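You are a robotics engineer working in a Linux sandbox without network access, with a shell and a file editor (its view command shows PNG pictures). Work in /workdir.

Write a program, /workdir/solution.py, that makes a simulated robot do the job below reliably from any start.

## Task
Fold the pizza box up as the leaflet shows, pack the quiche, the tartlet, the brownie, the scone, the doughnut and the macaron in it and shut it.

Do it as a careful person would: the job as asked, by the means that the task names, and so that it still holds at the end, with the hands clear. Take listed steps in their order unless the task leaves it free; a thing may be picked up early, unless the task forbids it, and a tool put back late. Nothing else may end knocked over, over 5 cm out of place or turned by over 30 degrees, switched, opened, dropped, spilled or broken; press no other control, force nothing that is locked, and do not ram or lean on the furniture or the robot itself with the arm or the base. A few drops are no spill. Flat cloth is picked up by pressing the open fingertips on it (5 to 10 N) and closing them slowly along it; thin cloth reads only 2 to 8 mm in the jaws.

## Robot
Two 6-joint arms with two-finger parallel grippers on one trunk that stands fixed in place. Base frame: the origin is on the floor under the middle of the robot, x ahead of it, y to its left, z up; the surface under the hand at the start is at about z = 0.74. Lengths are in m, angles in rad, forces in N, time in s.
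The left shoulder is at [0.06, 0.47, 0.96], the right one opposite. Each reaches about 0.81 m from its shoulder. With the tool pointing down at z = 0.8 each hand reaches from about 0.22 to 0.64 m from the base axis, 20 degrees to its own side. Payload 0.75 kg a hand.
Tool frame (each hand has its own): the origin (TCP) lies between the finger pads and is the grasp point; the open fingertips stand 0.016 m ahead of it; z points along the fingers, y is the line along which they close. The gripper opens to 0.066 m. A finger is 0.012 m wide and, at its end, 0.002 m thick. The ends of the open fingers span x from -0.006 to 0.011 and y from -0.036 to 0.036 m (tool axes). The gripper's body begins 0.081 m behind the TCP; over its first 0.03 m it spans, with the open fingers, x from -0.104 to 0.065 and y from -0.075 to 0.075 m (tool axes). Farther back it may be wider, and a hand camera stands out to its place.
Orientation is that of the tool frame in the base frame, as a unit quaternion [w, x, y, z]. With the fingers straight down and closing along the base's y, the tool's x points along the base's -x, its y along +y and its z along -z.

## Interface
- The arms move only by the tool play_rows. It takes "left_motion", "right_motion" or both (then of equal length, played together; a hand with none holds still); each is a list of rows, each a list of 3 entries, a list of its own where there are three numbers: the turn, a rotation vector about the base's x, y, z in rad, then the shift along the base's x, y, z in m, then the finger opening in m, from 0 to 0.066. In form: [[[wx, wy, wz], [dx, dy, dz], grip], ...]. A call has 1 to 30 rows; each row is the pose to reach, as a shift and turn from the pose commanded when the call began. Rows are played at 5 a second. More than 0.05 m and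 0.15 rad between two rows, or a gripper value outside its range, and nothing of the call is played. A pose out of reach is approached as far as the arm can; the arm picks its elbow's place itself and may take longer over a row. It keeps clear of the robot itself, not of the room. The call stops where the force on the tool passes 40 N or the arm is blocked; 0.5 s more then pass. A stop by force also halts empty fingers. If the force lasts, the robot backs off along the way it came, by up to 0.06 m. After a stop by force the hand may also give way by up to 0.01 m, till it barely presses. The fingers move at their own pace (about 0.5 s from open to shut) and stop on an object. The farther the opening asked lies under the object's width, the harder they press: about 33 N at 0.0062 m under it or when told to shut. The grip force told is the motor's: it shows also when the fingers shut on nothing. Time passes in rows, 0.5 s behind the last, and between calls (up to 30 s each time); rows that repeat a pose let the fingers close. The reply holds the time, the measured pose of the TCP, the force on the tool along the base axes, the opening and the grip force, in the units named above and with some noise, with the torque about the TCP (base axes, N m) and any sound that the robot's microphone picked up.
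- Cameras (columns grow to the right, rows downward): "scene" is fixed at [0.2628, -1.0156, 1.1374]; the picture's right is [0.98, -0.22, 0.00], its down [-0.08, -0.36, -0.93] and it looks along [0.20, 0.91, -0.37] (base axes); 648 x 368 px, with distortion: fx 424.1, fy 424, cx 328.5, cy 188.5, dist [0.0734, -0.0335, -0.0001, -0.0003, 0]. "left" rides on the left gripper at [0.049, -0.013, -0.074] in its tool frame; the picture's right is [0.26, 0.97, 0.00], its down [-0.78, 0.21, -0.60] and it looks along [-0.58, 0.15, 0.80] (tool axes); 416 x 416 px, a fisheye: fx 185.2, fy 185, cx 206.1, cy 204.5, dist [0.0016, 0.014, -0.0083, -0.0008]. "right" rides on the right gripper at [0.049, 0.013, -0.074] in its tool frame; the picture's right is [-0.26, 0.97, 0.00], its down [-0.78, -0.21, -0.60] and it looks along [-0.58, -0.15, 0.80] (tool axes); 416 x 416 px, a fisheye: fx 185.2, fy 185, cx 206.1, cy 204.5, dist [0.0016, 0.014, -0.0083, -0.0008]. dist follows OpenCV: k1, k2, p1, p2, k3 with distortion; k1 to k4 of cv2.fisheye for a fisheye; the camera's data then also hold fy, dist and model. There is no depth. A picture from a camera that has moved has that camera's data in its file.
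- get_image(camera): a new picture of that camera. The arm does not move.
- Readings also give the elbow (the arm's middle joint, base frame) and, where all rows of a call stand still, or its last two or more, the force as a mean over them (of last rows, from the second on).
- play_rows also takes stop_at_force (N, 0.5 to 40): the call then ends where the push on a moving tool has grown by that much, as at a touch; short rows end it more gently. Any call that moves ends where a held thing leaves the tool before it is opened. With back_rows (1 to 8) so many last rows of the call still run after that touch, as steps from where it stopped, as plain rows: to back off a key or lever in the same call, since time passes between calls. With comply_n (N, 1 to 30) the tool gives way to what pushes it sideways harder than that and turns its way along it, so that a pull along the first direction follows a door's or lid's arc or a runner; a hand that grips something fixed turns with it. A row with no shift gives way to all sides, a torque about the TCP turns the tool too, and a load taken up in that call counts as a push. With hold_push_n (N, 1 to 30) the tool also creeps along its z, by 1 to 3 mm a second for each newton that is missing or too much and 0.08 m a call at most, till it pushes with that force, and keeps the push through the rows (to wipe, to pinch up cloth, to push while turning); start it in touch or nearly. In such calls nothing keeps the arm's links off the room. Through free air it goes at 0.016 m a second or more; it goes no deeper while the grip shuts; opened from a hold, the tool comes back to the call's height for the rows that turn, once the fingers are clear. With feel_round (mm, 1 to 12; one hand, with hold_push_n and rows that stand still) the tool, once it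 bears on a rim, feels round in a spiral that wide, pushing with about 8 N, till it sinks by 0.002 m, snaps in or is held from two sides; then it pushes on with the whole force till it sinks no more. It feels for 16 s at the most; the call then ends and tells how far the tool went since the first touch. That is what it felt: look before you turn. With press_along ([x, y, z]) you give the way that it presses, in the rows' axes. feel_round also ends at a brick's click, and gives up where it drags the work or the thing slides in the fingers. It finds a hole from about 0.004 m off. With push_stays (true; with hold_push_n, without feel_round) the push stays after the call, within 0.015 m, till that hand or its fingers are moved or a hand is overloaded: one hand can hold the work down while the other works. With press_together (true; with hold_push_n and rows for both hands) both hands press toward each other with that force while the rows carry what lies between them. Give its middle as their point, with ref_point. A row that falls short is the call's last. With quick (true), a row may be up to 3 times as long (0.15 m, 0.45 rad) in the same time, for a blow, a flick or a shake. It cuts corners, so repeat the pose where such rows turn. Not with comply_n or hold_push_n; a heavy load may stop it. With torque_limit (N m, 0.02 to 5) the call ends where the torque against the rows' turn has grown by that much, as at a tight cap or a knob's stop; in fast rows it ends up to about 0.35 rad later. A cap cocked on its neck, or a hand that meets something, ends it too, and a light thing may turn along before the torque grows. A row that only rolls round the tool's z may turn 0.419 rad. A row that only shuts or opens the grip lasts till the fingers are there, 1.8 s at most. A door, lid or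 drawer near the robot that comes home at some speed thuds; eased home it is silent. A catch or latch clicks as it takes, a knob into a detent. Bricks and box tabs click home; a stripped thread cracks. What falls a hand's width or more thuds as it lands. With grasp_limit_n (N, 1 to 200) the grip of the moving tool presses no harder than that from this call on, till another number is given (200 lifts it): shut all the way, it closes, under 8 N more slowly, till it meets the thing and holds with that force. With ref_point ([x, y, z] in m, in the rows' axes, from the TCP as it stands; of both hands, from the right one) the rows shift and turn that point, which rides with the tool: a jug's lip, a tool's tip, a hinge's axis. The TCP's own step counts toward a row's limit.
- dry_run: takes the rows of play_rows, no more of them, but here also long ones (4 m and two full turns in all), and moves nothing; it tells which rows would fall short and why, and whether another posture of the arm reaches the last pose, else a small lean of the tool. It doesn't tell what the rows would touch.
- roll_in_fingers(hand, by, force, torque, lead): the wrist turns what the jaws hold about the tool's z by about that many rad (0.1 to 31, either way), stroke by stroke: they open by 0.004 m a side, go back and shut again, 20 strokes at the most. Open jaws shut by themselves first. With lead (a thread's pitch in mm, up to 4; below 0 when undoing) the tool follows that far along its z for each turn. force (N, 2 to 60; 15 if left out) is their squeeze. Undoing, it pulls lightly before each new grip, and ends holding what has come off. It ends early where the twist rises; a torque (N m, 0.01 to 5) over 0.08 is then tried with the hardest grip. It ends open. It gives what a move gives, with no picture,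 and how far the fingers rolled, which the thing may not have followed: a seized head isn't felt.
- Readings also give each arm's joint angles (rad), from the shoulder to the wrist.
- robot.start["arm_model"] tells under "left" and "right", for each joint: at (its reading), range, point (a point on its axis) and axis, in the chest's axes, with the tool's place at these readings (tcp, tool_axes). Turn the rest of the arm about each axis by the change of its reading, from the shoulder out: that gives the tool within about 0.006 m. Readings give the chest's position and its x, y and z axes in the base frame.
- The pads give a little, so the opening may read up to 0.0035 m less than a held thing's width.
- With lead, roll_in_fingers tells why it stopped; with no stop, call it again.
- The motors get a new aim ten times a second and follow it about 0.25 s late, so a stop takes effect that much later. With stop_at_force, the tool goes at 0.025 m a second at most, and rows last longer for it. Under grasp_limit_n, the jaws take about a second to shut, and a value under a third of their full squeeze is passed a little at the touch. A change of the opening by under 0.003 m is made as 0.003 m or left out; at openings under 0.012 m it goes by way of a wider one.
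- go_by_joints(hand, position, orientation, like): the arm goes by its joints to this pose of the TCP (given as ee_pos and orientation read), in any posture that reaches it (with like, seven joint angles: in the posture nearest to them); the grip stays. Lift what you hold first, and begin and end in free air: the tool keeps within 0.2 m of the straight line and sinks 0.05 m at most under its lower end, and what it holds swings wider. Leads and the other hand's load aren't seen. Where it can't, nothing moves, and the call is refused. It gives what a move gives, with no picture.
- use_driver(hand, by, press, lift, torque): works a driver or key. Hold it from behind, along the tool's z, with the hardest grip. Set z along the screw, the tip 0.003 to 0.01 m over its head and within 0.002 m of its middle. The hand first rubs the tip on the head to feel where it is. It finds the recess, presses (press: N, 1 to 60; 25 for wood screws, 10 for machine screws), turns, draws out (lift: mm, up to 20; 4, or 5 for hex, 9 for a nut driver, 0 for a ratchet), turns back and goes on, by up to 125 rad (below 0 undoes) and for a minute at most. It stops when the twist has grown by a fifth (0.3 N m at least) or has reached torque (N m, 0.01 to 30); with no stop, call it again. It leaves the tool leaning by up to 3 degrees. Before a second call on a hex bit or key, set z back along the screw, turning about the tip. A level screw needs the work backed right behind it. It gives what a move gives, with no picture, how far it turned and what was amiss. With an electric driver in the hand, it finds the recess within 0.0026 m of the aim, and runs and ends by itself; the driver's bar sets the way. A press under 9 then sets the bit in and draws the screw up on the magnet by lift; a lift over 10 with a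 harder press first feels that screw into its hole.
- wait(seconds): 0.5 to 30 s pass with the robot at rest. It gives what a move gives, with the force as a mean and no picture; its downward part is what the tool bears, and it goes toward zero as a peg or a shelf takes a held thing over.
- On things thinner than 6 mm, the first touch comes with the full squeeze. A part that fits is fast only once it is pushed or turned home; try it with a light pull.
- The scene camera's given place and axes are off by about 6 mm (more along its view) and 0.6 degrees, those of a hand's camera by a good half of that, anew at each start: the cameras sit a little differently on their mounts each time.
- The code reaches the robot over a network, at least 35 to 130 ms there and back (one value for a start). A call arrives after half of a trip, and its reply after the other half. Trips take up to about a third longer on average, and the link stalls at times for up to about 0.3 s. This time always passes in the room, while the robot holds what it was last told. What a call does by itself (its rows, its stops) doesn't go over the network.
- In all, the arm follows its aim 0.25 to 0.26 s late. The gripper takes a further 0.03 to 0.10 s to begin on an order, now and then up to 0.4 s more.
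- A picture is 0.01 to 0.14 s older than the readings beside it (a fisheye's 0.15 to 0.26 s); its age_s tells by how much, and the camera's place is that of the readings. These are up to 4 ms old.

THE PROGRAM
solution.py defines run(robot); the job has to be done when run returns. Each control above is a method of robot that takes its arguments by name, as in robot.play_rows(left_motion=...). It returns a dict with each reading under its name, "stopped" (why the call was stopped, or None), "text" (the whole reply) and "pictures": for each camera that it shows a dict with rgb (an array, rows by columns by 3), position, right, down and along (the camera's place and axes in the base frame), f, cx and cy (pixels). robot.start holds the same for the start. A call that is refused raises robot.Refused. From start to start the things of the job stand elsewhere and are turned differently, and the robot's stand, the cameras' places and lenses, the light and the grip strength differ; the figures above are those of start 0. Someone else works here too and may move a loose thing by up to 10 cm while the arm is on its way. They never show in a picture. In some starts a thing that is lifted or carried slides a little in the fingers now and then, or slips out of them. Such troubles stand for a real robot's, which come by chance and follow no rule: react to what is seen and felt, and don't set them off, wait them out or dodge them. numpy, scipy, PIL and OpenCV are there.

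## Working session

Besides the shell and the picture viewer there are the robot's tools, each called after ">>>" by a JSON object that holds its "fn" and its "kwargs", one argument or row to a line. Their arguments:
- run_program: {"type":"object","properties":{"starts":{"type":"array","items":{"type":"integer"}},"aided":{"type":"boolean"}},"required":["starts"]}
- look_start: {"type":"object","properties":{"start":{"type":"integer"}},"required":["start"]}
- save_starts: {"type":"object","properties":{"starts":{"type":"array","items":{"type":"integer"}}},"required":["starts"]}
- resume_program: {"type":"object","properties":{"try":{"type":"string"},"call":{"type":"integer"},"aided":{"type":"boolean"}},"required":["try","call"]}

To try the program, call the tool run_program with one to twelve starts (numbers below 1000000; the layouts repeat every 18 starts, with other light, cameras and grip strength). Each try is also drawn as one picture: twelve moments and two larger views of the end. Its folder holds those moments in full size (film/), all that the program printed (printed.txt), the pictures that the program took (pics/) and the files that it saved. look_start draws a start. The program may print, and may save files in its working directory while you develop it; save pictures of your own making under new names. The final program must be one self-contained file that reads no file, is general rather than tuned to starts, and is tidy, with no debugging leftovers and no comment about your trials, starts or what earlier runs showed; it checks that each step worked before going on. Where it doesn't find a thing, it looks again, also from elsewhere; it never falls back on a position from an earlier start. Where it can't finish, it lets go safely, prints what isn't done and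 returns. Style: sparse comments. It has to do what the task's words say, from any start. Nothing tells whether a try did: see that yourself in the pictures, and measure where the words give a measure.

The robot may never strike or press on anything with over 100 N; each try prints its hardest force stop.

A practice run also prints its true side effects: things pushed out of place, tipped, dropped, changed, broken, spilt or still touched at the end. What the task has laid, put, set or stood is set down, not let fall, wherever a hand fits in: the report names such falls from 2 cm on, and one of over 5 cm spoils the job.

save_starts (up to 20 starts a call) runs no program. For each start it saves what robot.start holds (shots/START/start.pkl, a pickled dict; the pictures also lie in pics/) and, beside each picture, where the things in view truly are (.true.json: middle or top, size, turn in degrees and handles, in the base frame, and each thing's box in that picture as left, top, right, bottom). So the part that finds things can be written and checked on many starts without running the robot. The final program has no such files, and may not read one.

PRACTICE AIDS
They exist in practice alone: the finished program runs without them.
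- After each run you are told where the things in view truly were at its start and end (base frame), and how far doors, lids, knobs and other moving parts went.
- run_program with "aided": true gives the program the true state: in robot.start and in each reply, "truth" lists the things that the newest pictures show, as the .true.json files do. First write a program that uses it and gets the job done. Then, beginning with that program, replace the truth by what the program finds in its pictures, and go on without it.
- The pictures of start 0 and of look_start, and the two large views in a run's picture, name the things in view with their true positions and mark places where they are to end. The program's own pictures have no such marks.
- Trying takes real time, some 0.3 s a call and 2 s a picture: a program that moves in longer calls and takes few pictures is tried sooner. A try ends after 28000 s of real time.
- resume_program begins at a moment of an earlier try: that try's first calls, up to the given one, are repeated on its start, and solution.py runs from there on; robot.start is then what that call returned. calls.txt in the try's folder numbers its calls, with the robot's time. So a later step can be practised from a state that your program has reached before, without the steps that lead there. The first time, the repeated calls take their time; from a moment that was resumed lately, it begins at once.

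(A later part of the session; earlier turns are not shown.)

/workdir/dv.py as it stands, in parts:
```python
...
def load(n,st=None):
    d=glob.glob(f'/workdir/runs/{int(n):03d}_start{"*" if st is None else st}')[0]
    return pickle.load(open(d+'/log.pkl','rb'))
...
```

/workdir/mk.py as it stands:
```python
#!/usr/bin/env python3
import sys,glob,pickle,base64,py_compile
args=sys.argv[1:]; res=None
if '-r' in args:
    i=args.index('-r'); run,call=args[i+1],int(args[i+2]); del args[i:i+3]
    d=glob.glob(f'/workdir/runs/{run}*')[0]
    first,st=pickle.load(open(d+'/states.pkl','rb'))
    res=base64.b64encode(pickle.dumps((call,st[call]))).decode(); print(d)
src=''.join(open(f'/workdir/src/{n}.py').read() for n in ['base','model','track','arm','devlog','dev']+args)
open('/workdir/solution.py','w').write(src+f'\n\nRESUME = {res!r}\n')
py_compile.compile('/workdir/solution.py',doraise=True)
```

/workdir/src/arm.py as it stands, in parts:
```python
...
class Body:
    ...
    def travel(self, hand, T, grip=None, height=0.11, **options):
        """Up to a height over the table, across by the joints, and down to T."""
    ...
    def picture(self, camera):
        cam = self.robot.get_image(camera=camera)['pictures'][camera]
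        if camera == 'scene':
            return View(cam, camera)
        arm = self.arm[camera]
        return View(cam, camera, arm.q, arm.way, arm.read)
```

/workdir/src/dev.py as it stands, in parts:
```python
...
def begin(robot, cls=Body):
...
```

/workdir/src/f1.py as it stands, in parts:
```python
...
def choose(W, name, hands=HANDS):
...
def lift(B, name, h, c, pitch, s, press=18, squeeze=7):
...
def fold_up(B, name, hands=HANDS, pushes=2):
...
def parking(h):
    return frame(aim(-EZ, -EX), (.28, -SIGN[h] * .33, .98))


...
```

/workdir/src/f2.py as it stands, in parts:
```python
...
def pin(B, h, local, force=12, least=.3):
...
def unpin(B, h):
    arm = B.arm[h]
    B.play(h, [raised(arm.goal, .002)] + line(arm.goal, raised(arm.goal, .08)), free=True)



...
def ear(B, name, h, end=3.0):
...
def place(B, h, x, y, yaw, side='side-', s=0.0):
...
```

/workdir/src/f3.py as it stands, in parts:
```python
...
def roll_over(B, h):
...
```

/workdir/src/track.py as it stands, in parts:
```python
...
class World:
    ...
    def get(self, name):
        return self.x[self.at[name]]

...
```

```bash
cd /workdir; cat src/devlog.py src/dev.py src/f1.py src/f2.py src/f3.py src/e13.py
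```

```text
import pickle as _pk, base64 as _b64, copy as _cp


class Logged:
    def __init__(self, robot):
        self.r, self.log, self.states, self.first = robot, [], {}, 0
        self.start, self.Refused = robot.start, robot.Refused
        self.log.append(('start', {}, robot.start, None))
        self.note, self.B = None, None

    def __getattr__(self, name):
        def call(**kw):
            if self.B is not None:
                self.states[self.count] = freeze(self.B)
            r = getattr(self.r, name)(**kw)
            self.log.append((name, kw, r, self.note))
            self.note = None
            return r
        return call

    @property
    def count(self):
        return self.first + len(self.log) - 1

    def save(self):
        if self.B is not None:
            self.states[self.count] = freeze(self.B)
        _pk.dump(self.log, open('log.pkl', 'wb'))
        _pk.dump((self.first, self.states), open('states.pkl', 'wb'))


def freeze(B):
    d = {k: v for k, v in vars(B).items() if k not in ('robot', 'world', 'arm')}
    return _pk.dumps(dict(body=d, world={k: v for k, v in vars(B.world).items() if k != 'debug'},
                          arm={h: {k: v for k, v in vars(a).items() if k != 'world'} for h, a in B.arm.items()}))


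def thaw(cls, robot, text):
    first, raw = _pk.loads(_b64.b64decode(text))
    s = _pk.loads(raw)
    B = cls.__new__(cls)
    vars(B).update(s['body'])
    B.robot, B.world, B.arm = robot, World(), {}
    vars(B.world).update(s['world'])
    for h in HANDS:
        a = B.arm[h] = Arm.__new__(Arm)
        vars(a).update(s['arm'][h])
        a.world = B.world
        vars(a).setdefault('extra', np.zeros(6))
    robot.first = first
    return B


TRUE = {'side+': 'left side', 'side-': 'right side', 'front ear+': 'left front ear', 'front ear-': 'right front ear',
        'back ear+': 'left back ear', 'back ear-': 'right back ear', 'wing+': 'left lid wing', 'wing-': 'right lid wing',
        'front': 'front wall', 'top': 'wall top', 'inner': 'inner wall', 'back': 'back wall', 'lid': 'lid', 'flap': 'lid flap'}
SHORT = {k: k.replace('front ear', 'fe').replace('back ear', 'be').replace('side', 's').replace('wing', 'w') for k in TRUE}
SEEN = {}


def truth(reply):
    return {t['name']: t for t in reply.get('truth', [])}


def tell(B, label, hand=None):
    t = truth(B.robot.log[-1][2])
    s = f'{B.robot.count} {label}:'
    for k, n in TRUE.items():
        a = t.get('pizza box ' + n)
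        if a and abs(a['now'] - SEEN.get(k, 0)) > 1.5:
            s += f" {SHORT[k]}={a['now']:.0f}"
            SEEN[k] = a['now']
    if 'pizza box' in t:
        b = t['pizza box']
        p = vec(*np.multiply(b['centre'], 1e3), wrap(np.radians(b['yaw'] - 180)) * 57.3, b['tilt'])
        if np.abs(p - SEEN.get('box', 0)).max() > 1.5:
            s += " box(%.0f,%.0f,%.0f,%.0f,t%.0f)" % tuple(p)
            SEEN['box'] = p
    for h in ([hand] if isinstance(hand, str) else hand or []):
        a = B.arm[h]
        p = (apply(a.pose, TIP) - apply(a.goal, TIP)) @ B.world.box[:3, :3] * 1e3
        s += f" {h[0]} off({p[0]:.1f},{p[1]:.1f},{p[2]:.1f}) w{a.width*1e3:.1f} g{a.squeeze:.0f} F({a.force[0]:.0f},{a.force[1]:.0f},{a.force[2]:.0f})"
    if B.sounds:
        s += ' ' + str(B.sounds)
        B.sounds.clear()
    print(s)


def begin(robot, cls=Body):
    if RESUME:
        B = thaw(cls, robot, RESUME)
    else:
        B = cls(robot)
        if 'truth' in robot.start:
            b = truth(robot.start)['pizza box']
            B.world.forget(B.world.at['box'], [b['centre'][0], b['centre'][1], wrap(np.radians(b['yaw'] - 180))], [.002, .002, .01])
    robot.B = B
    return B


def cheat(B):
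    """Start the tracker from the truth."""
    t = truth(B.robot.log[-1][2])
    W = B.world
    for k, n in TRUE.items():
        a = t.get('pizza box ' + n)
        if a and abs(np.radians(a['now']) - W.angles[k]) > .03:
            W.set_angle(k, np.radians(a['now']), .03)
    b = t.get('pizza box')
    W.loosen()
    if b and np.linalg.norm(W.get('box')[:2] - b['centre'][:2]) > .006:
        W.forget(W.at['box'], [b['centre'][0], b['centre'][1], wrap(np.radians(b['yaw'] - 180))], [.003, .003, .015])


def look(B, hand, fingers=True):
    v = B.picture(hand)
    cheat(B)
    if fingers and hand != 'scene':
        B.world.see_fingers(v, B.arm[hand].width)
    return B.world.see(v)


def run(robot):
    np.set_printoptions(precision=4, suppress=True, linewidth=170)
    robot = Logged(robot)
    try:
        job(robot)
    finally:
        robot.save()


import itertools


def crease(W, name, s=0.0):
    parent, at, way, _ = PANELS[name]
    x = vec(*way, 0)
    return W.frames()[parent] @ frame(np.array([x, np.cross(EZ, x), EZ]).T, vec(*at, 0) + s * np.abs(np.cross(x, EZ)))


def finger(F, c, pitch, x, z, roll, w):
    """The tool with the low corner of its inner fingertip at (x, z) of a crease's frame."""
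    R = ry(-roll) @ rx(pitch) @ aim(-EZ, c * EY)
    corner = TIP - np.clip(c * pitch * 10, -1, 1) * 0.0049 * EX
    return F @ held(R, vec(x, 0, z), corner - c * w / 2 * EY)


LENGTH = {'side': .0496, 'wing': .0418, 'flap': .0416, 'top': .0543, 'front': .057}
SPOTS = {'side': (0, -.03, .03, -.06, .06), 'wing': (-.01, -.04, .02), 'flap': (0, -.03, .03), 'top': (0, -.015, .015), 'front': (0,)}


def choose(W, name, hands=HANDS):
    best = None
    for h, c, pitch, s in itertools.product(hands, (-1, 1), (0, .15, -.15, .3, -.3, .45, -.45), SPOTS[name.strip('+-')]):
        F = crease(W, name, s)
        cost = strain(h, [finger(F, c, pitch, 0, .05, -.05, OPEN), finger(F, c, pitch, 0, 0, .5, .05), finger(F, c, pitch, -.05, 0, .9, .04)])
        cost += abs(pitch) + abs(s) * 3 + .05 * abs(ik(h, finger(F, c, pitch, 0, 0, 0, OPEN))[5])
        if best is None or cost < best[0]:
            best = cost, h, c, pitch, s
    print('choose', name, best)
    return best[1:]


def total(W, name):
    return W.angles[name] + (W.angles['inner'] if name == 'top' else 0)


def lift(B, name, h, c, pitch, s, press=18, squeeze=7):
    W, arm, L = B.world, B.arm[h], LENGTH[name.strip('+-')]
    a, low, top = .0025, -.05, .9
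    F = crease(W, name, s)
    w = a + L * np.cos(total(W, name)); w0 = min(OPEN, w + .007)
    def at(x, z, roll, w): return finger(F, c, pitch, x, z, roll, w)
    def down(T, w, f=press): return wrench(T, -f * EZ, TIP - c * w / 2 * EY)
    out = .02 * (name == 'front')
    B.travel(h, at(out - a, .03, low, w0), w0, .09); look(B, h)
    F = crease(W, name, s)
    if out: B.move(h, at(out - a, .009, low, w0))
    B.move(h, at(-a, .007, low, w0), exact=.0015); tell(B, 'over', h)
    T = at(-a, .001, low, w0)
    B.play(h, [T] * 4, loads=[down(T, w0, f) for f in np.linspace(2, press, 4)]); tell(B, 'press', h)
    ws = np.r_[w0, np.linspace(w0, w, 4), w]
    B.play(h, [at(-a, .001, low, x) for x in ws], 0.0, down(T, w), grasp_limit_n=squeeze); tell(B, 'close', h)
    w = arm.width
    P = [at(-a, .001, r, w - .003 * r) for r in np.linspace(low, top, 12)[1:]]
    B.play(h, P, 0.0, [down(T, w) for T in P]); tell(B, 'roll', h)
    w = arm.width
    B.play(h, [at(-a - .002, z, top, w) for z in (.002, .007)] + [at(-a - .004, .009, top, .062)] * 2, [0, 0, .062, .062])
    B.play(h, line(arm.goal, at(-a - .02, .03, top, OPEN)) + line(at(-a - .02, .03, top, OPEN), at(-a - .004, .07, 0, OPEN)), OPEN, free=True)
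    n = look(B, h); tell(B, f'off {n[0]}/{n[1]}')


def push(B, name, h, c, pitch, s, press=15, want=np.radians(180), hard=0):
    W, arm, L = B.world, B.arm[h], LENGTH[name.strip('+-')]
    F = crease(W, name, s)
    t0 = total(W, name)
    a = min(.060 - L * np.cos(t0), .028 if name == 'top' else L + .004)
    top = min(.87, np.arcsin(min(1, .026 / a)))
    end = min(want, top + np.arccos(max(-1, (.003 - a * np.cos(top)) / L)))
    def at(x, z, roll, w): return finger(F, c, pitch, x, z, roll, w)
    def down(T, w, f=press): return wrench(T, -f * EZ, TIP - c * w / 2 * EY)
    B.travel(h, at(-a, .06, 0, OPEN), OPEN, .07)
    B.move(h, at(-a, .007, 0, OPEN), exact=.0015)
    T = at(-a, .001, 0, OPEN)
    B.play(h, [T] * 4, loads=[down(T, OPEN, f) for f in np.linspace(2, press, 4)]); tell(B, f'press a={a:.3f} end={np.degrees(end):.0f}', h)
    def fold(th, z=.001):
        phi = np.clip(.65 * (th - t0 - .25), 0, top)
        w = a * np.cos(phi) + L * np.cos(th - phi) + .0015 if th - phi < np.pi / 2 else (.0015 + a * np.sin(th)) / np.sin(th - phi)
        w = min(OPEN, w + .004 * (name == 'top') * min(1, th / 2))
        return at(-a, z, phi, w), w
    last = t0
    for th in np.linspace(t0, end, 4)[1:]:
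        P = [fold(t) for t in np.linspace(last, th, 7)]; last = th
        B.play(h, [p for p, w in P], [w for p, w in P], [down(p, w) for p, w in P], grasp_limit_n=8 if th < 1.4 else 20); tell(B, f'slide {np.degrees(th):.0f}', h)
    if hard:
        for f in np.linspace(hard / 2, hard, 2):
            T, w = fold(np.radians(140 + .8 * f))
            normal = F[:3, :3] @ vec(-.4, 0, -.92)
            B.play(h, [T] * 3, w - .003, down(T, w, 6) + wrench(T, f * normal, TIP + c * w / 2 * EY), grasp_limit_n=200); tell(B, f'hard {f:.0f}', h)
        T, w = fold(np.radians(135))
        B.play(h, [T] * 2, w, down(T, w, 8))
        end = np.radians(135)
    P = [fold(t, z) for t, z in zip(np.linspace(end, t0, 14), np.linspace(.001, .012, 14))]
    B.play(h, [p for p, w in P] + line(P[-1][0], at(-a, .07, 0, OPEN)), [P[0][1]] + [w for p, w in P[:-1]] + [OPEN] * len(line(P[-1][0], at(-a, .07, 0, OPEN))),
           [down(p, w, max(0, press - 4 * k)) for k, (p, w) in enumerate(P)] + [np.zeros(6)] * len(line(P[-1][0], at(-a, .07, 0, OPEN))))
    n = look(B, h); tell(B, f'off {n[0]}/{n[1]}')


def fold_up(B, name, hands=HANDS, pushes=2):
    W = B.world
    how = choose(W, name, hands)
    for k in range(4):
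        if total(W, name) > .55: break
        lift(B, name, *how)
    else:
        raise Trouble(name)
    for k in range(pushes):
        if k == pushes - 1 and name[0] == 's': push(B, name, *how, want=np.radians(138), hard=20)
        else: push(B, name, *how)


def parking(h):
    return frame(aim(-EZ, -EX), (.28, -SIGN[h] * .33, .98))


def survey(B, h, v):
    B.travel(h, B.world.box @ held(aim(-EZ + .3 * unit((B.world.box[:3, 3] - SHOULDER[h]) * [1, 1, 0]), SIGN[h] * -EY - .5 * EX), vec(-.03, v, .14)), OPEN)
    print('survey', h, look(B, h))


def leaning(hand, point, tilt, spin=0.0):
    out = unit((point - SHOULDER[hand]) * [1, 1, 0])
    return aim(out * np.sin(tilt) - EZ * np.cos(tilt), -rz(spin) @ out)


def pin(B, h, local, force=12, least=.3):
    W, arm = B.world, B.arm[h]
    def at(z, tilt):
        p = apply(W.box, vec(*local, z))
        return held(leaning(h, p, tilt), p, TIP + .0049 * EX * (tilt > .1))
    tilt = min(np.arange(-.2, .8, .05), key=lambda t: strain(h, [at(.08, t), at(0, t)]) + abs(t - least))
    B.travel(h, at(.06, tilt), 0.0); look(B, h, False)
    B.move(h, at(.007, tilt), exact=.002)
    T = at(.001, tilt)
    B.play(h, [T] * 4, loads=[wrench(T, -f * EZ) for f in np.linspace(2, force, 4)]); tell(B, f'pin tilt {tilt:.2f}', h)


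def unpin(B, h):
    arm = B.arm[h]
    B.play(h, [raised(arm.goal, .002)] + line(arm.goal, raised(arm.goal, .08)), free=True)



def ear_poses(W, name, c, pitch, roll):
    sx, sy = (1 if name[-1] == '+' else -1), (1 if name[0] == 'f' else -1)
    rest = W.angles['side' + name[-1]]
    R = ry(sx * roll) @ rx(pitch) @ aim(-EZ, c * EY)
    inward = -sx * np.sign(R[0, 1])
    def at(th, up=0, back=False):
        t = 1.58 if back else np.interp(th, [1.3, 2.0], [rest, 1.55])
        u, d = .046 * np.sin(th) - .008 * np.clip(1.8 - th, 0, 1), .046 * np.cos(th) + .009 - np.interp(th, [1.6, 2.8], [0, .004])
        w = np.clip(u + (.002 if back else np.interp(th, [1.4, 2.0], [.02, .002])), 0.002, OPEN)
        p = vec(sx * (.0965 + .042 * np.cos(t) - u), sy * (.098 + d), .042 * np.sin(t) + u * np.cos(t) + up)
        return W.box @ held(R, p, TIP - .016 * EZ + inward * w / 2 * EY), w
    return at


def ear(B, name, h, end=3.0):
    W, arm = B.world, B.arm[h]
    best = None
    for c, pitch, roll in itertools.product((-1, 1), np.arange(-.6, .61, .15), (0, .15, -.15, .3, -.3)):
        at = ear_poses(W, name, c, pitch, roll)
        cost = strain(h, [at(-.3, .04)[0], at(-.3)[0], at(1.5)[0], at(3)[0]]) + .8 * abs(pitch) + 1.5 * abs(roll)
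        cost += .05 * abs(ik(h, at(0)[0])[5])
        if best is None or cost < best[0]: best = cost, c, pitch, roll
    print('ear', name, h, np.round(best, 2))
    at = ear_poses(W, name, *best[1:])
    B.travel(h, *at(-.3, .045)); look(B, h)
    at = ear_poses(W, name, *best[1:])
    B.move(h, *at(-.3), exact=.003)
    marks = [-.3, .5, 1, 1.5, 2, 2.5, end]
    for a, b in zip(marks, marks[1:]):
        P, ws = zip(*[at(t) for t in np.linspace(a, b, 5)[1:]])
        B.play(h, P, ws, grasp_limit_n=15); tell(B, f'ear {np.degrees(b):.0f}', h)
    P, ws = zip(*[at(t, 0, True) for t in np.linspace(end, 1.2, 14)[1:]] + [at(1.2, 0, True), at(1.2, .02, True), at(1.2, .05)])
    B.play(h, P, (arm.grip,) + ws[:-1], free=True)
    n = look(B, h); tell(B, f'off {n[0]}/{n[1]}')


def place(B, h, x, y, yaw, side='side-', s=0.0):
    W, arm = B.world, B.arm[h]
    sx = 1 if side[-1] == '+' else -1
    target = frame(rz(yaw), (x, y, TABLE + CARD / 2))
    t = W.angles[side]
    def at(box, c, pitch, up=0):
        return box @ held(rx(pitch) @ aim(-EZ, c * EY), vec(sx * (.0965 + .04 * np.cos(t)), s, .028 + up))
    c, pitch = min(itertools.product((-1, 1), np.arange(-.6, .61, .15)), key=lambda k: abs(k[1]) + strain(h, [at(W.box, *k, .05), at(W.box, *k), at(target, *k)]))
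    B.travel(h, at(W.box, c, pitch, .05), .035); look(B, h)
    B.move(h, at(W.box, c, pitch), exact=.002)
    B.play(h, [arm.goal] * 3, 0.0, grasp_limit_n=20); tell(B, 'gripped', h)
    B.move(h, at(target, c, pitch), step=.008); tell(B, 'moved', h)
    B.play(h, [arm.goal] * 3 + line(arm.goal, at(target, c, pitch, .06)), .035)
    n = look(B, h); tell(B, f'off {n[0]}/{n[1]}')


def roll_state(front, psi, r, low):
    """Fingertips and their forces, ahead of and above the front crease."""
    def along(a): return vec(np.cos(a), np.sin(a))
    def out(a): return vec(np.sin(a), -np.cos(a))
    def moment(f, p): return p[0] * f[1] - p[1] * f[0]
    outer = low * along(front) + .0015 * out(front)
    top = np.interp(psi, [1.3, 1.7, 3.14], [.3, .6, 1.5])
    inner = .05 * along(front) + .007 * along(front + top) + r * along(front + psi) + .0015 * out(front + psi)
    fu = -out(front + psi) * SPRING * np.interp(psi, [1.3, 1.7, 3.14], [0, .37, .72]) / r
    fl = -out(front) * max(0, SPRING * (.26 + .4 * (front - .26)) - moment(fu, inner)) / low
    return outer, inner, fl, fu


SPRING = .3


def roll_over(B, h):
    W, arm = B.world, B.arm[h]
    def jaws(outer, tilt, fl=(0, 0)): return vec(*outer), outer + OPEN * vec(-np.cos(tilt), np.sin(tilt)), vec(*fl), vec(0, 0)
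    def at(state, c, pitch, s):
        outer, inner, fl, fu = state
        d, F = inner - outer, crease(W, 'front', s)
        w = np.linalg.norm(d)
        T = finger(F, c, pitch, *inner, -np.arctan2(d[1], -d[0]), w)
        load = sum(wrench(T, F[:3, :3] @ vec(f[0], 0, f[1]), TIP + side * c * w / 2 * EY) for f, side in ((fl, 1), (fu, -1)))
        return T, w, load
    def up(front, low):
        o, _, fl, _ = roll_state(front, 1.3, .04, low)
        return jaws(o, .75, fl)
    FRONT = 1.43
    rise = [jaws((.068, .085), .55), jaws((.062, .010), .6), jaws((.04, .012), .75)] + [up(f, l) for f, l in zip(np.linspace(.6, FRONT, 5), np.linspace(.032, .036, 5))]
    over = [roll_state(np.interp(p, [2.2, 3], [FRONT, 1.55]), p, np.interp(p, [1.2, 2.1], [.041, .034]), np.interp(p, [1.5, 2.1, 2.6], [.034, .024, .017]))
            for p in np.r_[1.15:2:.12, 2.15:3.15:.16, 3.14]]
    best = min((strain(h, [at(k, c, p, s)[0] for k in rise[::2] + over[::5]]) + abs(p) + 5 * abs(s), c, p, s)
               for c in (-1, 1) for p in np.arange(-.6, .61, .1) for s in (0, -.015, .015))
    print('roll', np.round(best, 2))
    how = best[1:]
    B.travel(h, *at(rise[0], *how)[:2]); look(B, h); B.picture('right')
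    B.move(h, *at(rise[1], *how)[:2], exact=.002); tell(B, 'behind', h)
    states = rise[1:] + rise[-1:] + over
    for k, (a, b) in enumerate(zip(states, states[1:])):
        P, ws, loads = zip(*[at([x + t * (y - x) for x, y in zip(a, b)], *how) for t in np.linspace(0, 1, 4)[1:]])
        B.play(h, P, ws, loads, firm=.7, grasp_limit_n=200); tell(B, f'step {k} w{ws[-1] * 1e3:.0f}', h)
        if B.miss(h) > .018: return
    B.play(h, [arm.goal] * 3, 0.0, loads[-1], firm=.01); tell(B, 'squeeze', h)
    B.play(h, [arm.goal] * 3, arm.width + .02); tell(B, 'open', h)
    B.move(h, raised(arm.goal, .08))
    n = look(B, h); tell(B, f'off {n[0]}/{n[1]}')


def job(robot):
    B = begin(robot); W = B.world
    push(B, 'side-', 'right', 1, 0, 0, want=np.radians(138), hard=20)
    place(B, 'right', .375, -.19, 0)
    fold_up(B, 'side+', ['right'])
    place(B, 'right', .375, -.16, 0)
    pin(B, 'left', (-.07, .19))
    for name in ('back ear-', 'back ear+', 'front ear+'):
        ear(B, name, 'right')
    unpin(B, 'left')
    pin(B, 'right', (0, -.16))
    ear(B, 'front ear-', 'left')
    unpin(B, 'right')
    B.travel('left', parking('left'))
    fold_up(B, 'top', ['right'], 1)
    lift(B, 'front', *choose(W, 'front', ['right']))
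    place(B, 'right', .36, -.13, 0)
    pin(B, 'right', (0, -.07))
    roll_over(B, 'left')
    unpin(B, 'right')
    B.picture('scene')
```

View /workdir/start0/pics/000_scene.png

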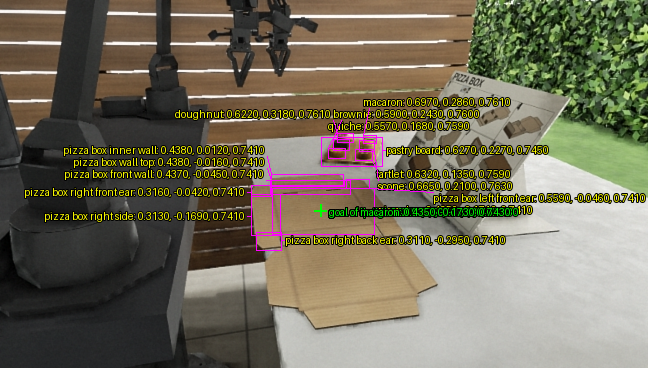

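```bash
cd /workdir; ls runs runs/021* runs/022*; cat dv.py core.py; ls v; python3 -c "
import json
for t in json.load(open('shots/15/pics/000_scene.true.json')) if False else []: print(t)
"; ls shots/15 shots/15/pics
```

```text
runs:
002_start0
003_start0
004_start0
005_start0
005_start13
005_start7
006_start0
007_start0
008_start0
009_start11
010_start15
011_start15
012_start15
013_start15
014_start15
015_start15
016_start15
017_start15
018_start15
019_start15
020_start15
021_start15
022_start15

runs/021_start15:
calls.txt
film
film.png
log.pkl
pics
printed.txt
solution.py
states.pkl

runs/022_start15:
calls.txt
film
film.png
log.pkl
pics
printed.txt
solution.py
states.pkl
import sys;sys.path.insert(0,'/workdir/src')
import pickle,glob,numpy as np,cv2
np.set_printoptions(precision=4,suppress=True,linewidth=170)
def load(n,st=None):
    d=glob.glob(f'/workdir/runs/{int(n):03d}_start{"*" if st is None else st}')[0]
    return pickle.load(open(d+'/log.pkl','rb'))
def shots(L):
    out=[];last=L[0][2]
    for i,(name,kw,r,note) in enumerate(L):
        if 'clock' in r: last=r
        if name=='get_image':
            out.append(dict(i=i,cam=kw['camera'],pic=r['pictures'][kw['camera']],read=last,truth={t['name']:t for t in r.get('truth',[])},note=note))
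    return out
def sheet(ims,cols,path='/workdir/v/a.png',scale=1,labels=None):
    ims=[cv2.resize(np.ascontiguousarray(i),None,fx=scale,fy=scale,interpolation=cv2.INTER_CUBIC if scale>=1 else cv2.INTER_AREA) for i in ims]
    H=max(i.shape[0] for i in ims);W=max(i.shape[1] for i in ims)
    rows=(len(ims)+cols-1)//cols
    S=np.zeros((rows*H,cols*W,3),np.uint8)
    for k,i in enumerate(ims):
        cv2.putText(i,str(k if labels is None else labels[k]),(4,18),0,0.6,(255,255,0),2)
        S[k//cols*H:k//cols*H+i.shape[0],k%cols*W:k%cols*W+i.shape[1]]=i
    cv2.imwrite(path,S[:,:,::-1])
def scatter(x,y,c=None,xl=None,yl=None,W=300,H=230,grid=5):
    im=np.full((H,W,3),255,np.uint8);x=np.asarray(x,float);y=np.asarray(y,float)
    xl=xl or (x.min(),x.max());yl=yl or (y.min()-1,y.max()+1)
    px=lambda a:int((a-xl[0])/(xl[1]-xl[0])*(W-1));py=lambda a:int((yl[1]-a)/(yl[1]-yl[0])*(H-1))
    for g in np.arange(np.ceil(yl[0]/grid)*grid,yl[1],grid):
        cv2.line(im,(0,py(g)),(W,py(g)),(120,)*3 if g==0 else (220,)*3,1);cv2.putText(im,'%g'%g,(W-28,py(g)),0,.35,(0,0,0))
    cv2.line(im,(px(0),0),(px(0),H),(120,)*3,1);cv2.rectangle(im,(0,0),(W-1,H-1),(0,0,0))
    c=np.zeros(len(x)) if c is None else (np.asarray(c,float)-np.min(c))/(np.ptp(c)+1e-9)
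    for a,b,k in zip(x,y,c): cv2.circle(im,(px(a),py(b)),2,(int(255*k),0,int(255*(1-k))),-1)
    return im
from dv import *
for _f in ('base','model','track','arm'): exec(open(f'/workdir/src/{_f}.py').read())
def draw(W,view,k=2):
    W.edges(view,W.frames(),3);uv,n,r,f=W.debug
    im=cv2.resize(view.cam['rgb'],None,fx=k,fy=k,interpolation=cv2.INTER_CUBIC)
    for a,ok,rr in zip(uv,f,r): cv2.circle(im,tuple(((a+.5)*k).astype(int).tolist()),1,(0,255,0) if ok and abs(rr)<1.5 else (255,0,0),-1)
    return im
a.png
b.png
sc0.png
sc1.png
shots/15:
pics
start.pkl

shots/15/pics:
000_left.json
000_left.png
000_left.true.json
000_right.json
000_right.png
000_right.true.json
000_scene.json
000_scene.png
000_scene.true.json
```

View /workdir/runs/021_start15/film.png

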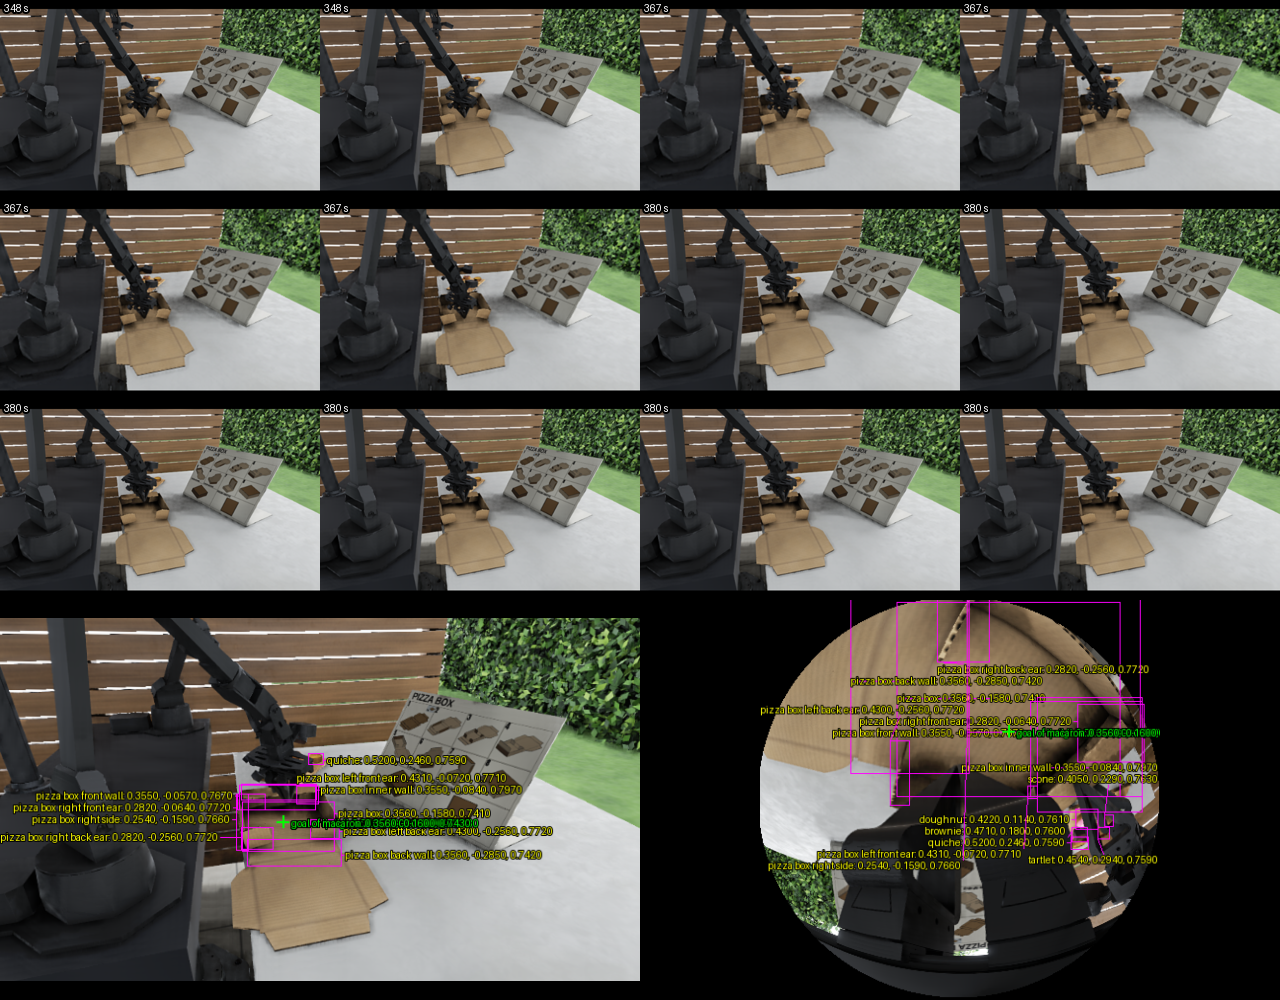

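```bash
cd /workdir; cat runs/021*/printed.txt; echo; cat runs/022*/printed.txt; python3 -c "
import json
t=json.load(open('shots/15/pics/000_scene.true.json'))
for x in (t if isinstance(t,list) else t.get('things',t)): print(x)
"
```

```text
roll [ 1.42  1.   -0.1  -0.02]
259 behind: s-=78 fe+=91 fe-=92 be+=89 be-=90 front=24 top=17 inner=60 box(356,-158,741,0,t0) l off(0.8,-0.0,-0.8) w66.0 g0 F(0,-2,1)
260 step 0 w66: l off(-1.0,-0.4,1.2) w66.0 g0 F(0,0,1)
261 step 1 w66: front=41 l off(2.3,0.8,3.2) w66.0 g0 F(-2,5,1)
262 step 2 w66: front=47 l off(1.9,0.8,-1.7) w66.0 g0 F(-0,2,-4)
263 step 3 w66: front=53 l off(2.1,2.0,-2.7) w66.0 g0 F(1,3,-5)
264 step 4 w66: front=65 box(356,-158,743,0,t1) l off(2.6,1.5,0.4) w66.0 g0 F(-0,6,-2)
265 step 5 w66: front=78 l off(2.4,0.4,1.0) w66.0 g0 F(0,7,-1)
266 step 6 w66: fe+=93 front=80 l off(0.3,-0.6,1.1) w66.0 g0 F(0,7,-1)
267 step 7 w57: fe+=106 front=91 top=15 inner=55 box(355,-158,741,0,t0) l off(-9.9,-7.3,3.4) w58.4 g2 F(1,2,0)
268 step 8 w55: fe+=99 front=87 l off(-5.3,-2.9,1.4) w55.7 g1 F(-1,3,-3)
269 step 9 w53: l off(-1.7,-2.9,2.1) w53.0 g0 F(-1,4,3)
270 step 10 w50: fe+=101 inner=58 l off(0.2,-3.0,4.4) w50.4 g1 F(-3,4,5)
271 step 11 w49: fe+=104 front=88 inner=60 l off(-0.1,-4.6,7.4) w48.8 g2 F(-2,1,8)
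272 step 12 w47: fe+=107 front=90 inner=62 l off(-0.2,-6.7,9.1) w48.7 g6 F(-2,0,12)
273 step 13 w45: fe+=109 inner=66 l off(-0.5,-7.5,10.7) w48.1 g8 F(-1,-1,15)
274 step 14 w42: inner=69 l off(-0.5,-7.8,12.7) w46.9 g10 F(-2,-1,18)
275 step 15 w39: fe+=114 fe-=97 front=92 top=13 inner=74 l off(-0.4,-8.5,15.1) w43.3 g12 F(-3,-2,22)
276 step 16 w35: inner=76 l off(-0.8,-9.4,18.9) w41.8 g20 F(-6,4,27)

43 press a=0.047 end=138: s-=78 box(411,-155,741,1,t0) r off(1.0,-0.9,2.3) w65.5 g0 F(-2,-4,24)
44 slide 96: s-=86 r off(-3.1,-0.1,1.0) w49.1 g0 F(-4,-3,20)
45 slide 117: s-=108 r off(-2.1,0.2,0.9) w42.9 g0 F(-4,-2,19)
46 slide 138: s-=128 r off(-2.9,0.6,1.6) w35.3 g0 F(-4,-3,18)
47 hard 10: s-=137 fe-=-5 be-=-5 r off(-4.9,0.7,1.4) w28.1 g4 F(-9,-3,18)
48 hard 20: s-=144 fe-=-19 be-=-19 r off(-5.8,0.8,1.4) w23.9 g5 F(-12,-4,26)
51 off 103/108: s-=81 fe-=-3 be-=-3 box(419,-155,741,0,t0)
55 gripped: s-=88 box(413,-154,741,0,t0) r off(0.7,-0.1,-0.6) w2.2 g22 F(-1,-2,1)
56 moved: box(366,-189,742,0,t0) r off(0.2,1.9,-0.4) w2.0 g22 F(2,2,-1)
58 off 84/87: s-=81
choose side+ (np.float64(0.4568997971801703), 'right', -1, -0.15, 0)
62 over: r off(-0.5,-0.3,0.3) w59.0 g0 F(-3,-3,2)
63 press: r off(0.9,1.6,0.8) w58.8 g0 F(2,1,18)
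64 close: r off(1.5,2.5,-0.2) w50.8 g6 F(6,4,10)
65 roll: s+=4 box(365,-191,741,0,t0) r off(-9.2,0.4,-11.8) w14.7 g0 F(-0,4,9)
68 off 73/73: box(346,-191,742,0,t0)
71 over: r off(0.5,0.6,-0.6) w60.1 g0 F(0,0,0)
72 press: r off(0.8,-0.1,2.5) w60.1 g0 F(-0,2,22)
73 close: r off(0.9,-2.8,0.4) w50.9 g6 F(2,-1,11)
74 roll: s+=58 r off(2.8,-3.6,1.7) w46.5 g7 F(4,1,18)
77 off 46/46: s+=26 box(340,-190,741,0,t0)
82 over: r off(-0.3,1.0,-0.8) w54.0 g0 F(-2,-0,0)
83 press: r off(0.1,1.1,1.1) w54.2 g1 F(1,-1,19)
84 close: r off(1.1,0.3,0.7) w42.6 g5 F(5,2,12)
85 roll: s+=83 r off(0.6,-0.5,2.1) w39.3 g6 F(0,0,20)
88 off 64/66: s+=42 box(336,-189,741,0,t0)
93 press a=0.023 end=153: r off(1.0,-1.6,0.8) w65.9 g0 F(-0,-2,17)
94 slide 78: s+=71 r off(2.0,-2.1,0.5) w45.6 g2 F(4,2,8)
95 slide 116: s+=110 r off(2.9,-0.6,1.8) w29.0 g0 F(1,0,18)
96 slide 153: s+=138 fe+=-6 be+=-6 r off(3.9,-2.5,1.6) w12.8 g4 F(5,2,14)
98 off 60/62: s+=74 fe+=-1 be+=-1 box(324,-190,742,2,t0)
101 press a=0.044 end=138: r off(0.6,-0.7,2.5) w65.8 g0 F(1,-1,19)
102 slide 94: s+=91 r off(0.2,-1.2,0.1) w47.7 g2 F(2,1,9)
103 slide 116: s+=112 r off(0.3,-2.0,0.6) w42.8 g3 F(2,1,10)
104 slide 138: s+=133 r off(1.8,-0.6,2.1) w32.0 g0 F(1,1,17)
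105 hard 10: s+=139 fe+=-8 be+=-8 r off(3.7,-1.0,2.2) w26.1 g5 F(6,3,15)
106 hard 20: s+=144 fe+=-19 be+=-19 box(320,-191,741,2,t0) r off(3.2,-1.9,2.6) w22.9 g7 F(10,3,22)
109 off 85/87: s+=80 fe+=-4 be+=-4 box(299,-194,741,4,t0)
stopped: None row 1 (row 1: the arm would meet the robot's body; short by 0.023 m and 0.035 rad)
stopped: None row 1 (row 1: the arm would meet the robot's body; short by 0.015 m and 0.0 rad)
115 gripped: r off(-0.1,-0.5,-0.4) w0.0 g12 F(-0,-0,-1)
116 moved: r off(-1.5,1.4,-1.1) w0.0 g12 F(-1,-0,0)
118 off 87/98:
stopped: None row 1 (row 1: the arm would meet the robot's body; short by 0.009 m and 0.0 rad)
stopped: None row 3 (row 3: the arm would meet the robot's body; short by 0.013 m and 0.0 rad)
stopped: None row 1 (row 1: the arm would meet the robot's body; short by 0.027 m and 0.017 rad)
123 pin tilt 0.15: l off(0.0,0.0,0.0) w0.0 g16 F(0,-1,1)
ear back ear- right [ 3.38 -1.    0.    0.  ]
Traceback (most recent call last):
  File "solution.py", line 862, in run
    job(robot)
    ~~~^^^^^^^
  File "solution.py", line 1119, in job
    ear(B, name, 'right')
    ~~~^^^^^^^^^^^^^^^^^^
  File "solution.py", line 1033, in ear
    B.travel(h, *at(-.3, .045)); look(B, h)
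    ~~~~~~~~^^^^^^^^^^^^^^^^^^^
  File "solution.py", line 712, in travel
    self.jump(hand, B)
    ~~~~~~~~~^^^^^^^^^
  File "solution.py", line 722, in jump
    self.take(self.robot.go_by_joints(hand=hand, position=C[:3, 3].tolist(), orientation=[w, x, y, z],
              ~~~~~~~~~~~~~~~~~~~~~~~^^^^^^^^^^^^^^^^^^^^^^^^^^^^^^^^^^^^^^^^^^^^^^^^^^^^^^^^^^^^^^^^^
  File "solution.py", line 750, in call
    r = getattr(self.r, name)(**kw)
Refused: it found no way there; nothing moved
{'name': 'pizza box', 'centre': [0.385, -0.156, 0.741], 'size': [0.193, 0.203, 0.003], 'yaw': -178.0, 'tilt': 0, 'foot_top_z': [0.74, 0.743], 'box': [255, 184, 353, 235]}
{'name': 'quiche', 'centre': [0.52, 0.246, 0.759], 'size': [0.05, 0.05, 0.019], 'yaw': 143.0, 'tilt': 0, 'foot_top_z': [0.75, 0.769], 'box': [312, 137, 327, 148]}
{'name': 'pizza box inside', 'top': [0.385, -0.158, 0.743], 'size': [0.166, 0.166], 'yaw': -178.0}
{'name': 'tartlet', 'centre': [0.454, 0.294, 0.759], 'size': [0.05, 0.05, 0.019], 'yaw': 143.0, 'tilt': 0, 'foot_top_z': [0.75, 0.769], 'box': [290, 135, 304, 144]}
{'name': 'brownie', 'centre': [0.471, 0.18, 0.76], 'size': [0.046, 0.04, 0.021], 'yaw': 143.0, 'tilt': 0, 'foot_top_z': [0.75, 0.771], 'box': [300, 143, 317, 156]}
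{'name': 'scone', 'centre': [0.405, 0.229, 0.763], 'size': [0.046, 0.046, 0.026], 'yaw': 143.0, 'tilt': 0, 'foot_top_z': [0.75, 0.775], 'box': [279, 140, 293, 152]}
{'name': 'doughnut', 'centre': [0.422, 0.114, 0.761], 'size': [0.052, 0.052, 0.022], 'yaw': 143.0, 'tilt': 0, 'foot_top_z': [0.75, 0.771], 'box': [288, 153, 305, 164]}
{'name': 'macaron', 'centre': [0.356, 0.163, 0.761], 'size': [0.044, 0.044, 0.022], 'yaw': 143.0, 'tilt': 0, 'foot_top_z': [0.75, 0.772], 'box': [266, 150, 280, 160]}
{'name': 'pastry board', 'centre': [0.438, 0.204, 0.745], 'size': [0.16, 0.25, 0.01], 'yaw': 143.0, 'tilt': 0, 'foot_top_z': [0.74, 0.75], 'box': [256, 139, 334, 172]}
{'name': 'pizza box right front ear', 'centre': [0.26, -0.033, 0.741], 'handles': [[0.263, -0.01, 0.741]], 'moves': 'turns', 'axis': [1.0, 0.03, 0.0], 'pivot': [0.26, -0.062, 0.741], 'now': -0.0, 'shut_open': [90.0, 0.0], 'box': [236, 184, 254, 197]}
{'name': 'pizza box right side', 'centre': [0.263, -0.16, 0.741], 'moves': 'turns', 'axis': [-0.03, 1.0, 0.0], 'pivot': [0.288, -0.159, 0.741], 'now': 0.0, 'shut_open': [90.0, 0.0], 'box': [236, 194, 266, 239]}
{'name': 'pizza box front wall', 'centre': [0.381, -0.03, 0.741], 'moves': 'turns', 'axis': [1.0, 0.03, 0.0], 'pivot': [0.382, -0.055, 0.741], 'now': -0.0, 'shut_open': [90.0, 0.0], 'box': [254, 177, 328, 193]}
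{'name': 'pizza box inner wall', 'centre': [0.379, 0.027, 0.741], 'handles': [[0.379, 0.043, 0.741]], 'moves': 'turns', 'axis': [1.0, 0.03, 0.0], 'pivot': [0.38, 0.002, 0.741], 'now': 0.0, 'shut_open': [90.0, 0.0], 'box': [254, 170, 321, 184]}
{'name': 'pizza box wall top', 'centre': [0.38, -0.001, 0.741], 'moves': 'turns', 'axis': [1.0, 0.03, 0.0], 'pivot': [0.38, -0.005, 0.741], 'now': -0.0, 'shut_open': [90.0, 0.0], 'box': [254, 176, 322, 185]}
{'name': 'pizza box right back ear', 'centre': [0.267, -0.286, 0.741], 'handles': [[0.272, -0.307, 0.741]], 'moves': 'turns', 'axis': [-1.0, -0.03, 0.0], 'pivot': [0.265, -0.258, 0.741], 'now': 0.0, 'shut_open': [90.0, 0.0], 'box': [242, 234, 267, 253]}
{'name': 'pizza box left front ear', 'centre': [0.503, -0.026, 0.741], 'handles': [[0.492, -0.003, 0.741]], 'moves': 'turns', 'axis': [1.0, 0.03, 0.0], 'pivot': [0.504, -0.055, 0.741], 'now': -0.0, 'shut_open': [90.0, 0.0], 'box': [324, 175, 345, 185]}
```

```bash
cd /workdir; cat > src/e14.py <<'E'


def job(robot):
    B = begin(robot); W = B.world
    place(B, 'right', .38, -.16, 0, 'side+')
    pin(B, 'left', (-.07, .19))
    for name in ('back ear-', 'back ear+', 'front ear+'):
        ear(B, name, 'right')
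    unpin(B, 'left')
    pin(B, 'right', (0, -.16))
    ear(B, 'front ear-', 'left')
    unpin(B, 'right')
    B.travel('left', parking('left'))
    fold_up(B, 'top', ['right'], 1)
    lift(B, 'front', *choose(W, 'front', ['right']))
    place(B, 'right', .36, -.13, 0, 'side+')
    pin(B, 'right', (0, -.07))
    roll_over(B, 'left')
    unpin(B, 'right')
    B.picture('scene')
E
./mk.py f1 f2 f3 e14 -r 022 109; head -3 runs/022*/calls.txt; tail -3 runs/022*/calls.txt
```

```text
/workdir/runs/022_start15
1 1.6 s go_by_joints
2 3.6 s go_by_joints
3 6.4 s play_rows
121 179.7 s get_image
122 181.0 s play_rows
123 181.8 s play_rows
```

>>> {"fn": "resume_program", "kwargs": {
  "try": "022_start15",
  "call": 109,
  "aided": true
}}

```text
start 15: the program ran to its end; ended at 408 s after 176 calls; force stops 0; side effects: none; picture: runs/023_start15/film.png
truly, at the start (base frame, m): pizza box middle [0.385, -0.156, 0.741], turned -178.0 degrees; quiche middle [0.52, 0.246, 0.759], turned 143.0 degrees; pizza box inside top [0.385, -0.158, 0.743], turned -178.0 degrees; tartlet middle [0.454, 0.294, 0.759], turned 143.0 degrees; brownie middle [0.471, 0.18, 0.76], turned 143.0 degrees; scone middle [0.405, 0.229, 0.763], turned 143.0 degrees; doughnut middle [0.422, 0.114, 0.761], turned 143.0 degrees; macaron middle [0.356, 0.163, 0.761], turned 143.0 degrees; pastry board middle [0.438, 0.204, 0.745], turned 143.0 degrees; pizza box right front ear middle [0.26, -0.033, 0.741], turned to -0.0 degrees (shut 90.0, open 0.0); pizza box right side middle [0.263, -0.16, 0.741], turned to 0.0 degrees (shut 90.0, open 0.0); pizza box front wall middle [0.381, -0.03, 0.741], turned to -0.0 degrees (shut 90.0, open 0.0); pizza box inner wall middle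 [0.379, 0.027, 0.741], turned to 0.0 degrees (shut 90.0, open 0.0); pizza box wall top middle [0.38, -0.001, 0.741], turned to -0.0 degrees (shut 90.0, open 0.0); pizza box right back ear middle [0.267, -0.286, 0.741], turned to 0.0 degrees (shut 90.0, open 0.0); pizza box left front ear middle [0.503, -0.026, 0.741], turned to -0.0 degrees (shut 90.0, open 0.0)
truly, at the end (base frame, m): pizza box middle [0.369, -0.127, 0.741], turned 179.0 degrees; quiche middle [0.52, 0.246, 0.759], turned 143.0 degrees; pizza box inside top [0.369, -0.129, 0.743], turned 179.0 degrees; tartlet middle [0.454, 0.294, 0.759], turned 143.0 degrees; brownie middle [0.471, 0.18, 0.76], turned 143.0 degrees; scone middle [0.405, 0.229, 0.763], turned 143.0 degrees; doughnut middle [0.422, 0.114, 0.761], turned 143.0 degrees; macaron middle [0.356, 0.163, 0.761], turned 143.0 degrees; pizza box inner wall middle [0.37, -0.015, 0.799], turned to 73.0 degrees (shut 90.0, open 0.0); pizza box wall top middle [0.371, 0.006, 0.784], turned to 27.3 degrees (shut 90.0, open 0.0); pizza box front wall middle [0.37, -0.01, 0.761], turned to 51.3 degrees (shut 90.0, open 0.0); pizza box left back ear middle [0.44, -0.227, 0.771], turned to 89.5 degrees (shut 90.0, open 0.0); pizza box right front ear middle [0.299, -0.027, 0.77], turned to 88.3 degrees (shut 90.0, open 0.0); pizza box right back ear middle [0.295, -0.225, 0.77], turned to 89.2 degrees (shut 90.0, open 0.0); pizza box left front ear middle [0.442, -0.029, 0.771], turned to 88.3 degrees (shut 90.0, open 0.0); pizza box back wall middle [0.367, -0.254, 0.742], turned to 0.0 degrees (shut 90.0, open 0.0)
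truly, parts that move: pizza box right front ear turns from 90 (shut) to 0 (open) degrees: -0 at the start, -19.4 to 172 on the way, 88.3 at the end; pizza box right side turns from 90 (shut) to 0 (open) degrees: 0 at the start, 0 to 143.5 on the way, 80.4 at the end; pizza box front wall turns from 90 (shut) to 0 (open) degrees: -0 at the start, -0.7 to 91.1 on the way, 51.3 at the end; pizza box inner wall turns from 90 (shut) to 0 (open) degrees: 0 at the start, 0 to 134.7 on the way, 73 at the end; pizza box wall top turns from 90 (shut) to 0 (open) degrees: -0 at the start, -0.4 to 57.5 on the way, 27.3 at the end; pizza box right back ear turns from 90 (shut) to 0 (open) degrees: 0 at the start, -19.4 to 172 on the way, 89.2 at the end; pizza box left front ear turns from 90 (shut) to 0 (open) degrees: -0 at the start, -19 to 172 on the way, 88.3 at the end; pizza box back wall turns from 90 (shut) to 0 (open) degrees: 0 at the start, -1.1 to 2.1 on the way, 0 at the end
6,-2.0) w65.8 g0 F(2,2,-2)
232 press: r off(1.0,0.7,3.3) w64.6 g0 F(-2,-5,20)
233 close: inner=77 box(374,-192,742,-4,t0) r off(-1.3,3.7,0.6) w56.8 g6 F(4,7,10)
234 roll: front=54 top=16 box(374,-196,741,-2,t0) r off(-0.2,1.8,3.4) w54.5 g6 F(1,0,20)
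237 off 92/146: front=25 top=12 inner=73 box(372,-205,741,-2,t0)
243 gripped: s+=88 box(377,-204,741,-3,t0) r off(-1.9,-0.7,-0.7) w2.2 g19 F(-2,-1,2)
244 moved: box(366,-129,743,0,t1) r off(-0.4,0.9,0.7) w2.1 g19 F(-3,-2,0)
246 off 93/123: s+=80
251 pin tilt 0.30: box(367,-128,741,0,t0) r off(-0.3,0.1,1.2) w0.0 g18 F(-2,-4,20)
roll [ 1.    1.   -0.1  -0.02]
256 behind: l off(0.6,0.6,0.4) w65.7 g0 F(1,0,-0)
257 step 0 w66: l off(-1.1,-2.0,-0.1) w65.7 g0 F(-0,0,1)
258 step 1 w66: front=41 l off(3.6,0.8,2.5) w66.0 g1 F(-2,6,0)
259 step 2 w66: front=48 l off(4.0,1.3,-2.0) w66.0 g1 F(2,3,-5)
260 step 3 w66: front=51 box(367,-128,743,0,t1) l off(4.1,4.3,-2.3) w66.0 g1 F(2,2,-5)
261 step 4 w66: front=67 l off(4.0,0.8,1.8) w66.0 g1 F(1,8,-1)
262 step 5 w66: front=84 l off(-1.3,-0.5,1.3) w66.0 g1 F(-0,6,-1)
263 step 6 w66: front=88 box(367,-128,741,0,t0) l off(-3.8,-3.2,2.5) w66.0 g1 F(-0,6,0)
264 step 7 w57: fe-=92 front=91 l off(-10.4,-7.8,3.4) w57.4 g1 F(-0,2,2)
265 step 8 w55: front=86 l off(-3.0,-0.9,-2.2) w54.7 g1 F(-1,3,-3)
266 step 9 w53: l off(-2.3,-0.4,-1.3) w52.2 g1 F(-1,2,-2)
267 step 10 w50: front=79 inner=77 l off(1.4,1.5,-0.1) w51.8 g0 F(-1,4,2)
268 step 11 w49: inner=84 l off(1.7,0.8,-0.7) w48.8 g0 F(-2,3,2)
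269 step 12 w47: top=13 inner=89 l off(1.4,0.3,0.2) w46.4 g2 F(-3,5,3)
270 step 13 w45: fe+=96 fe-=94 front=82 l off(1.3,-1.1,3.0) w45.9 g5 F(-0,6,4)
271 step 14 w42: fe+=98 fe-=96 inner=91 l off(0.8,-2.6,5.6) w45.3 g7 F(-1,4,9)
272 step 15 w39: fe+=106 fe-=104 front=90 top=8 inner=96 l off(0.8,-5.2,7.9) w39.6 g6 F(-2,5,11)
273 step 16 w35: top=10 l off(0.6,-6.3,10.5) w38.0 g13 F(-3,7,16)
274 step 17 w31: fe+=90 fe-=90 top=20 inner=127 l off(-5.7,-1.9,-8.5) w31.7 g1 F(-0,0,3)
275 step 18 w27: l off(-7.3,-3.6,-2.9) w27.4 g2 F(-1,2,1)
276 step 19 w22: top=28 l off(-7.7,-3.5,-1.5) w22.7 g6 F(-2,2,1)
277 step 20 w16: top=38 inner=125 l off(-7.6,-3.7,-1.3) w18.0 g8 F(-3,2,1)
278 step 21 w11: top=50 inner=123 l off(-5.7,-2.9,-1.9) w12.6 g7 F(-5,5,-1)
279 step 22 w10: top=53 box(369,-127,742,-1,t0) l off(-4.4,-2.3,-1.1) w11.2 g7 F(-6,5,-0)
280 squeeze: top=58 l off(-3.9,-1.0,-1.2) w8.3 g23 F(-5,5,-1)
281 open: top=45 inner=117 l off(-3.1,-1.9,0.2) w28.7 g1 F(-1,0,1)
283 off 92/124: front=52 top=27 inner=73
```

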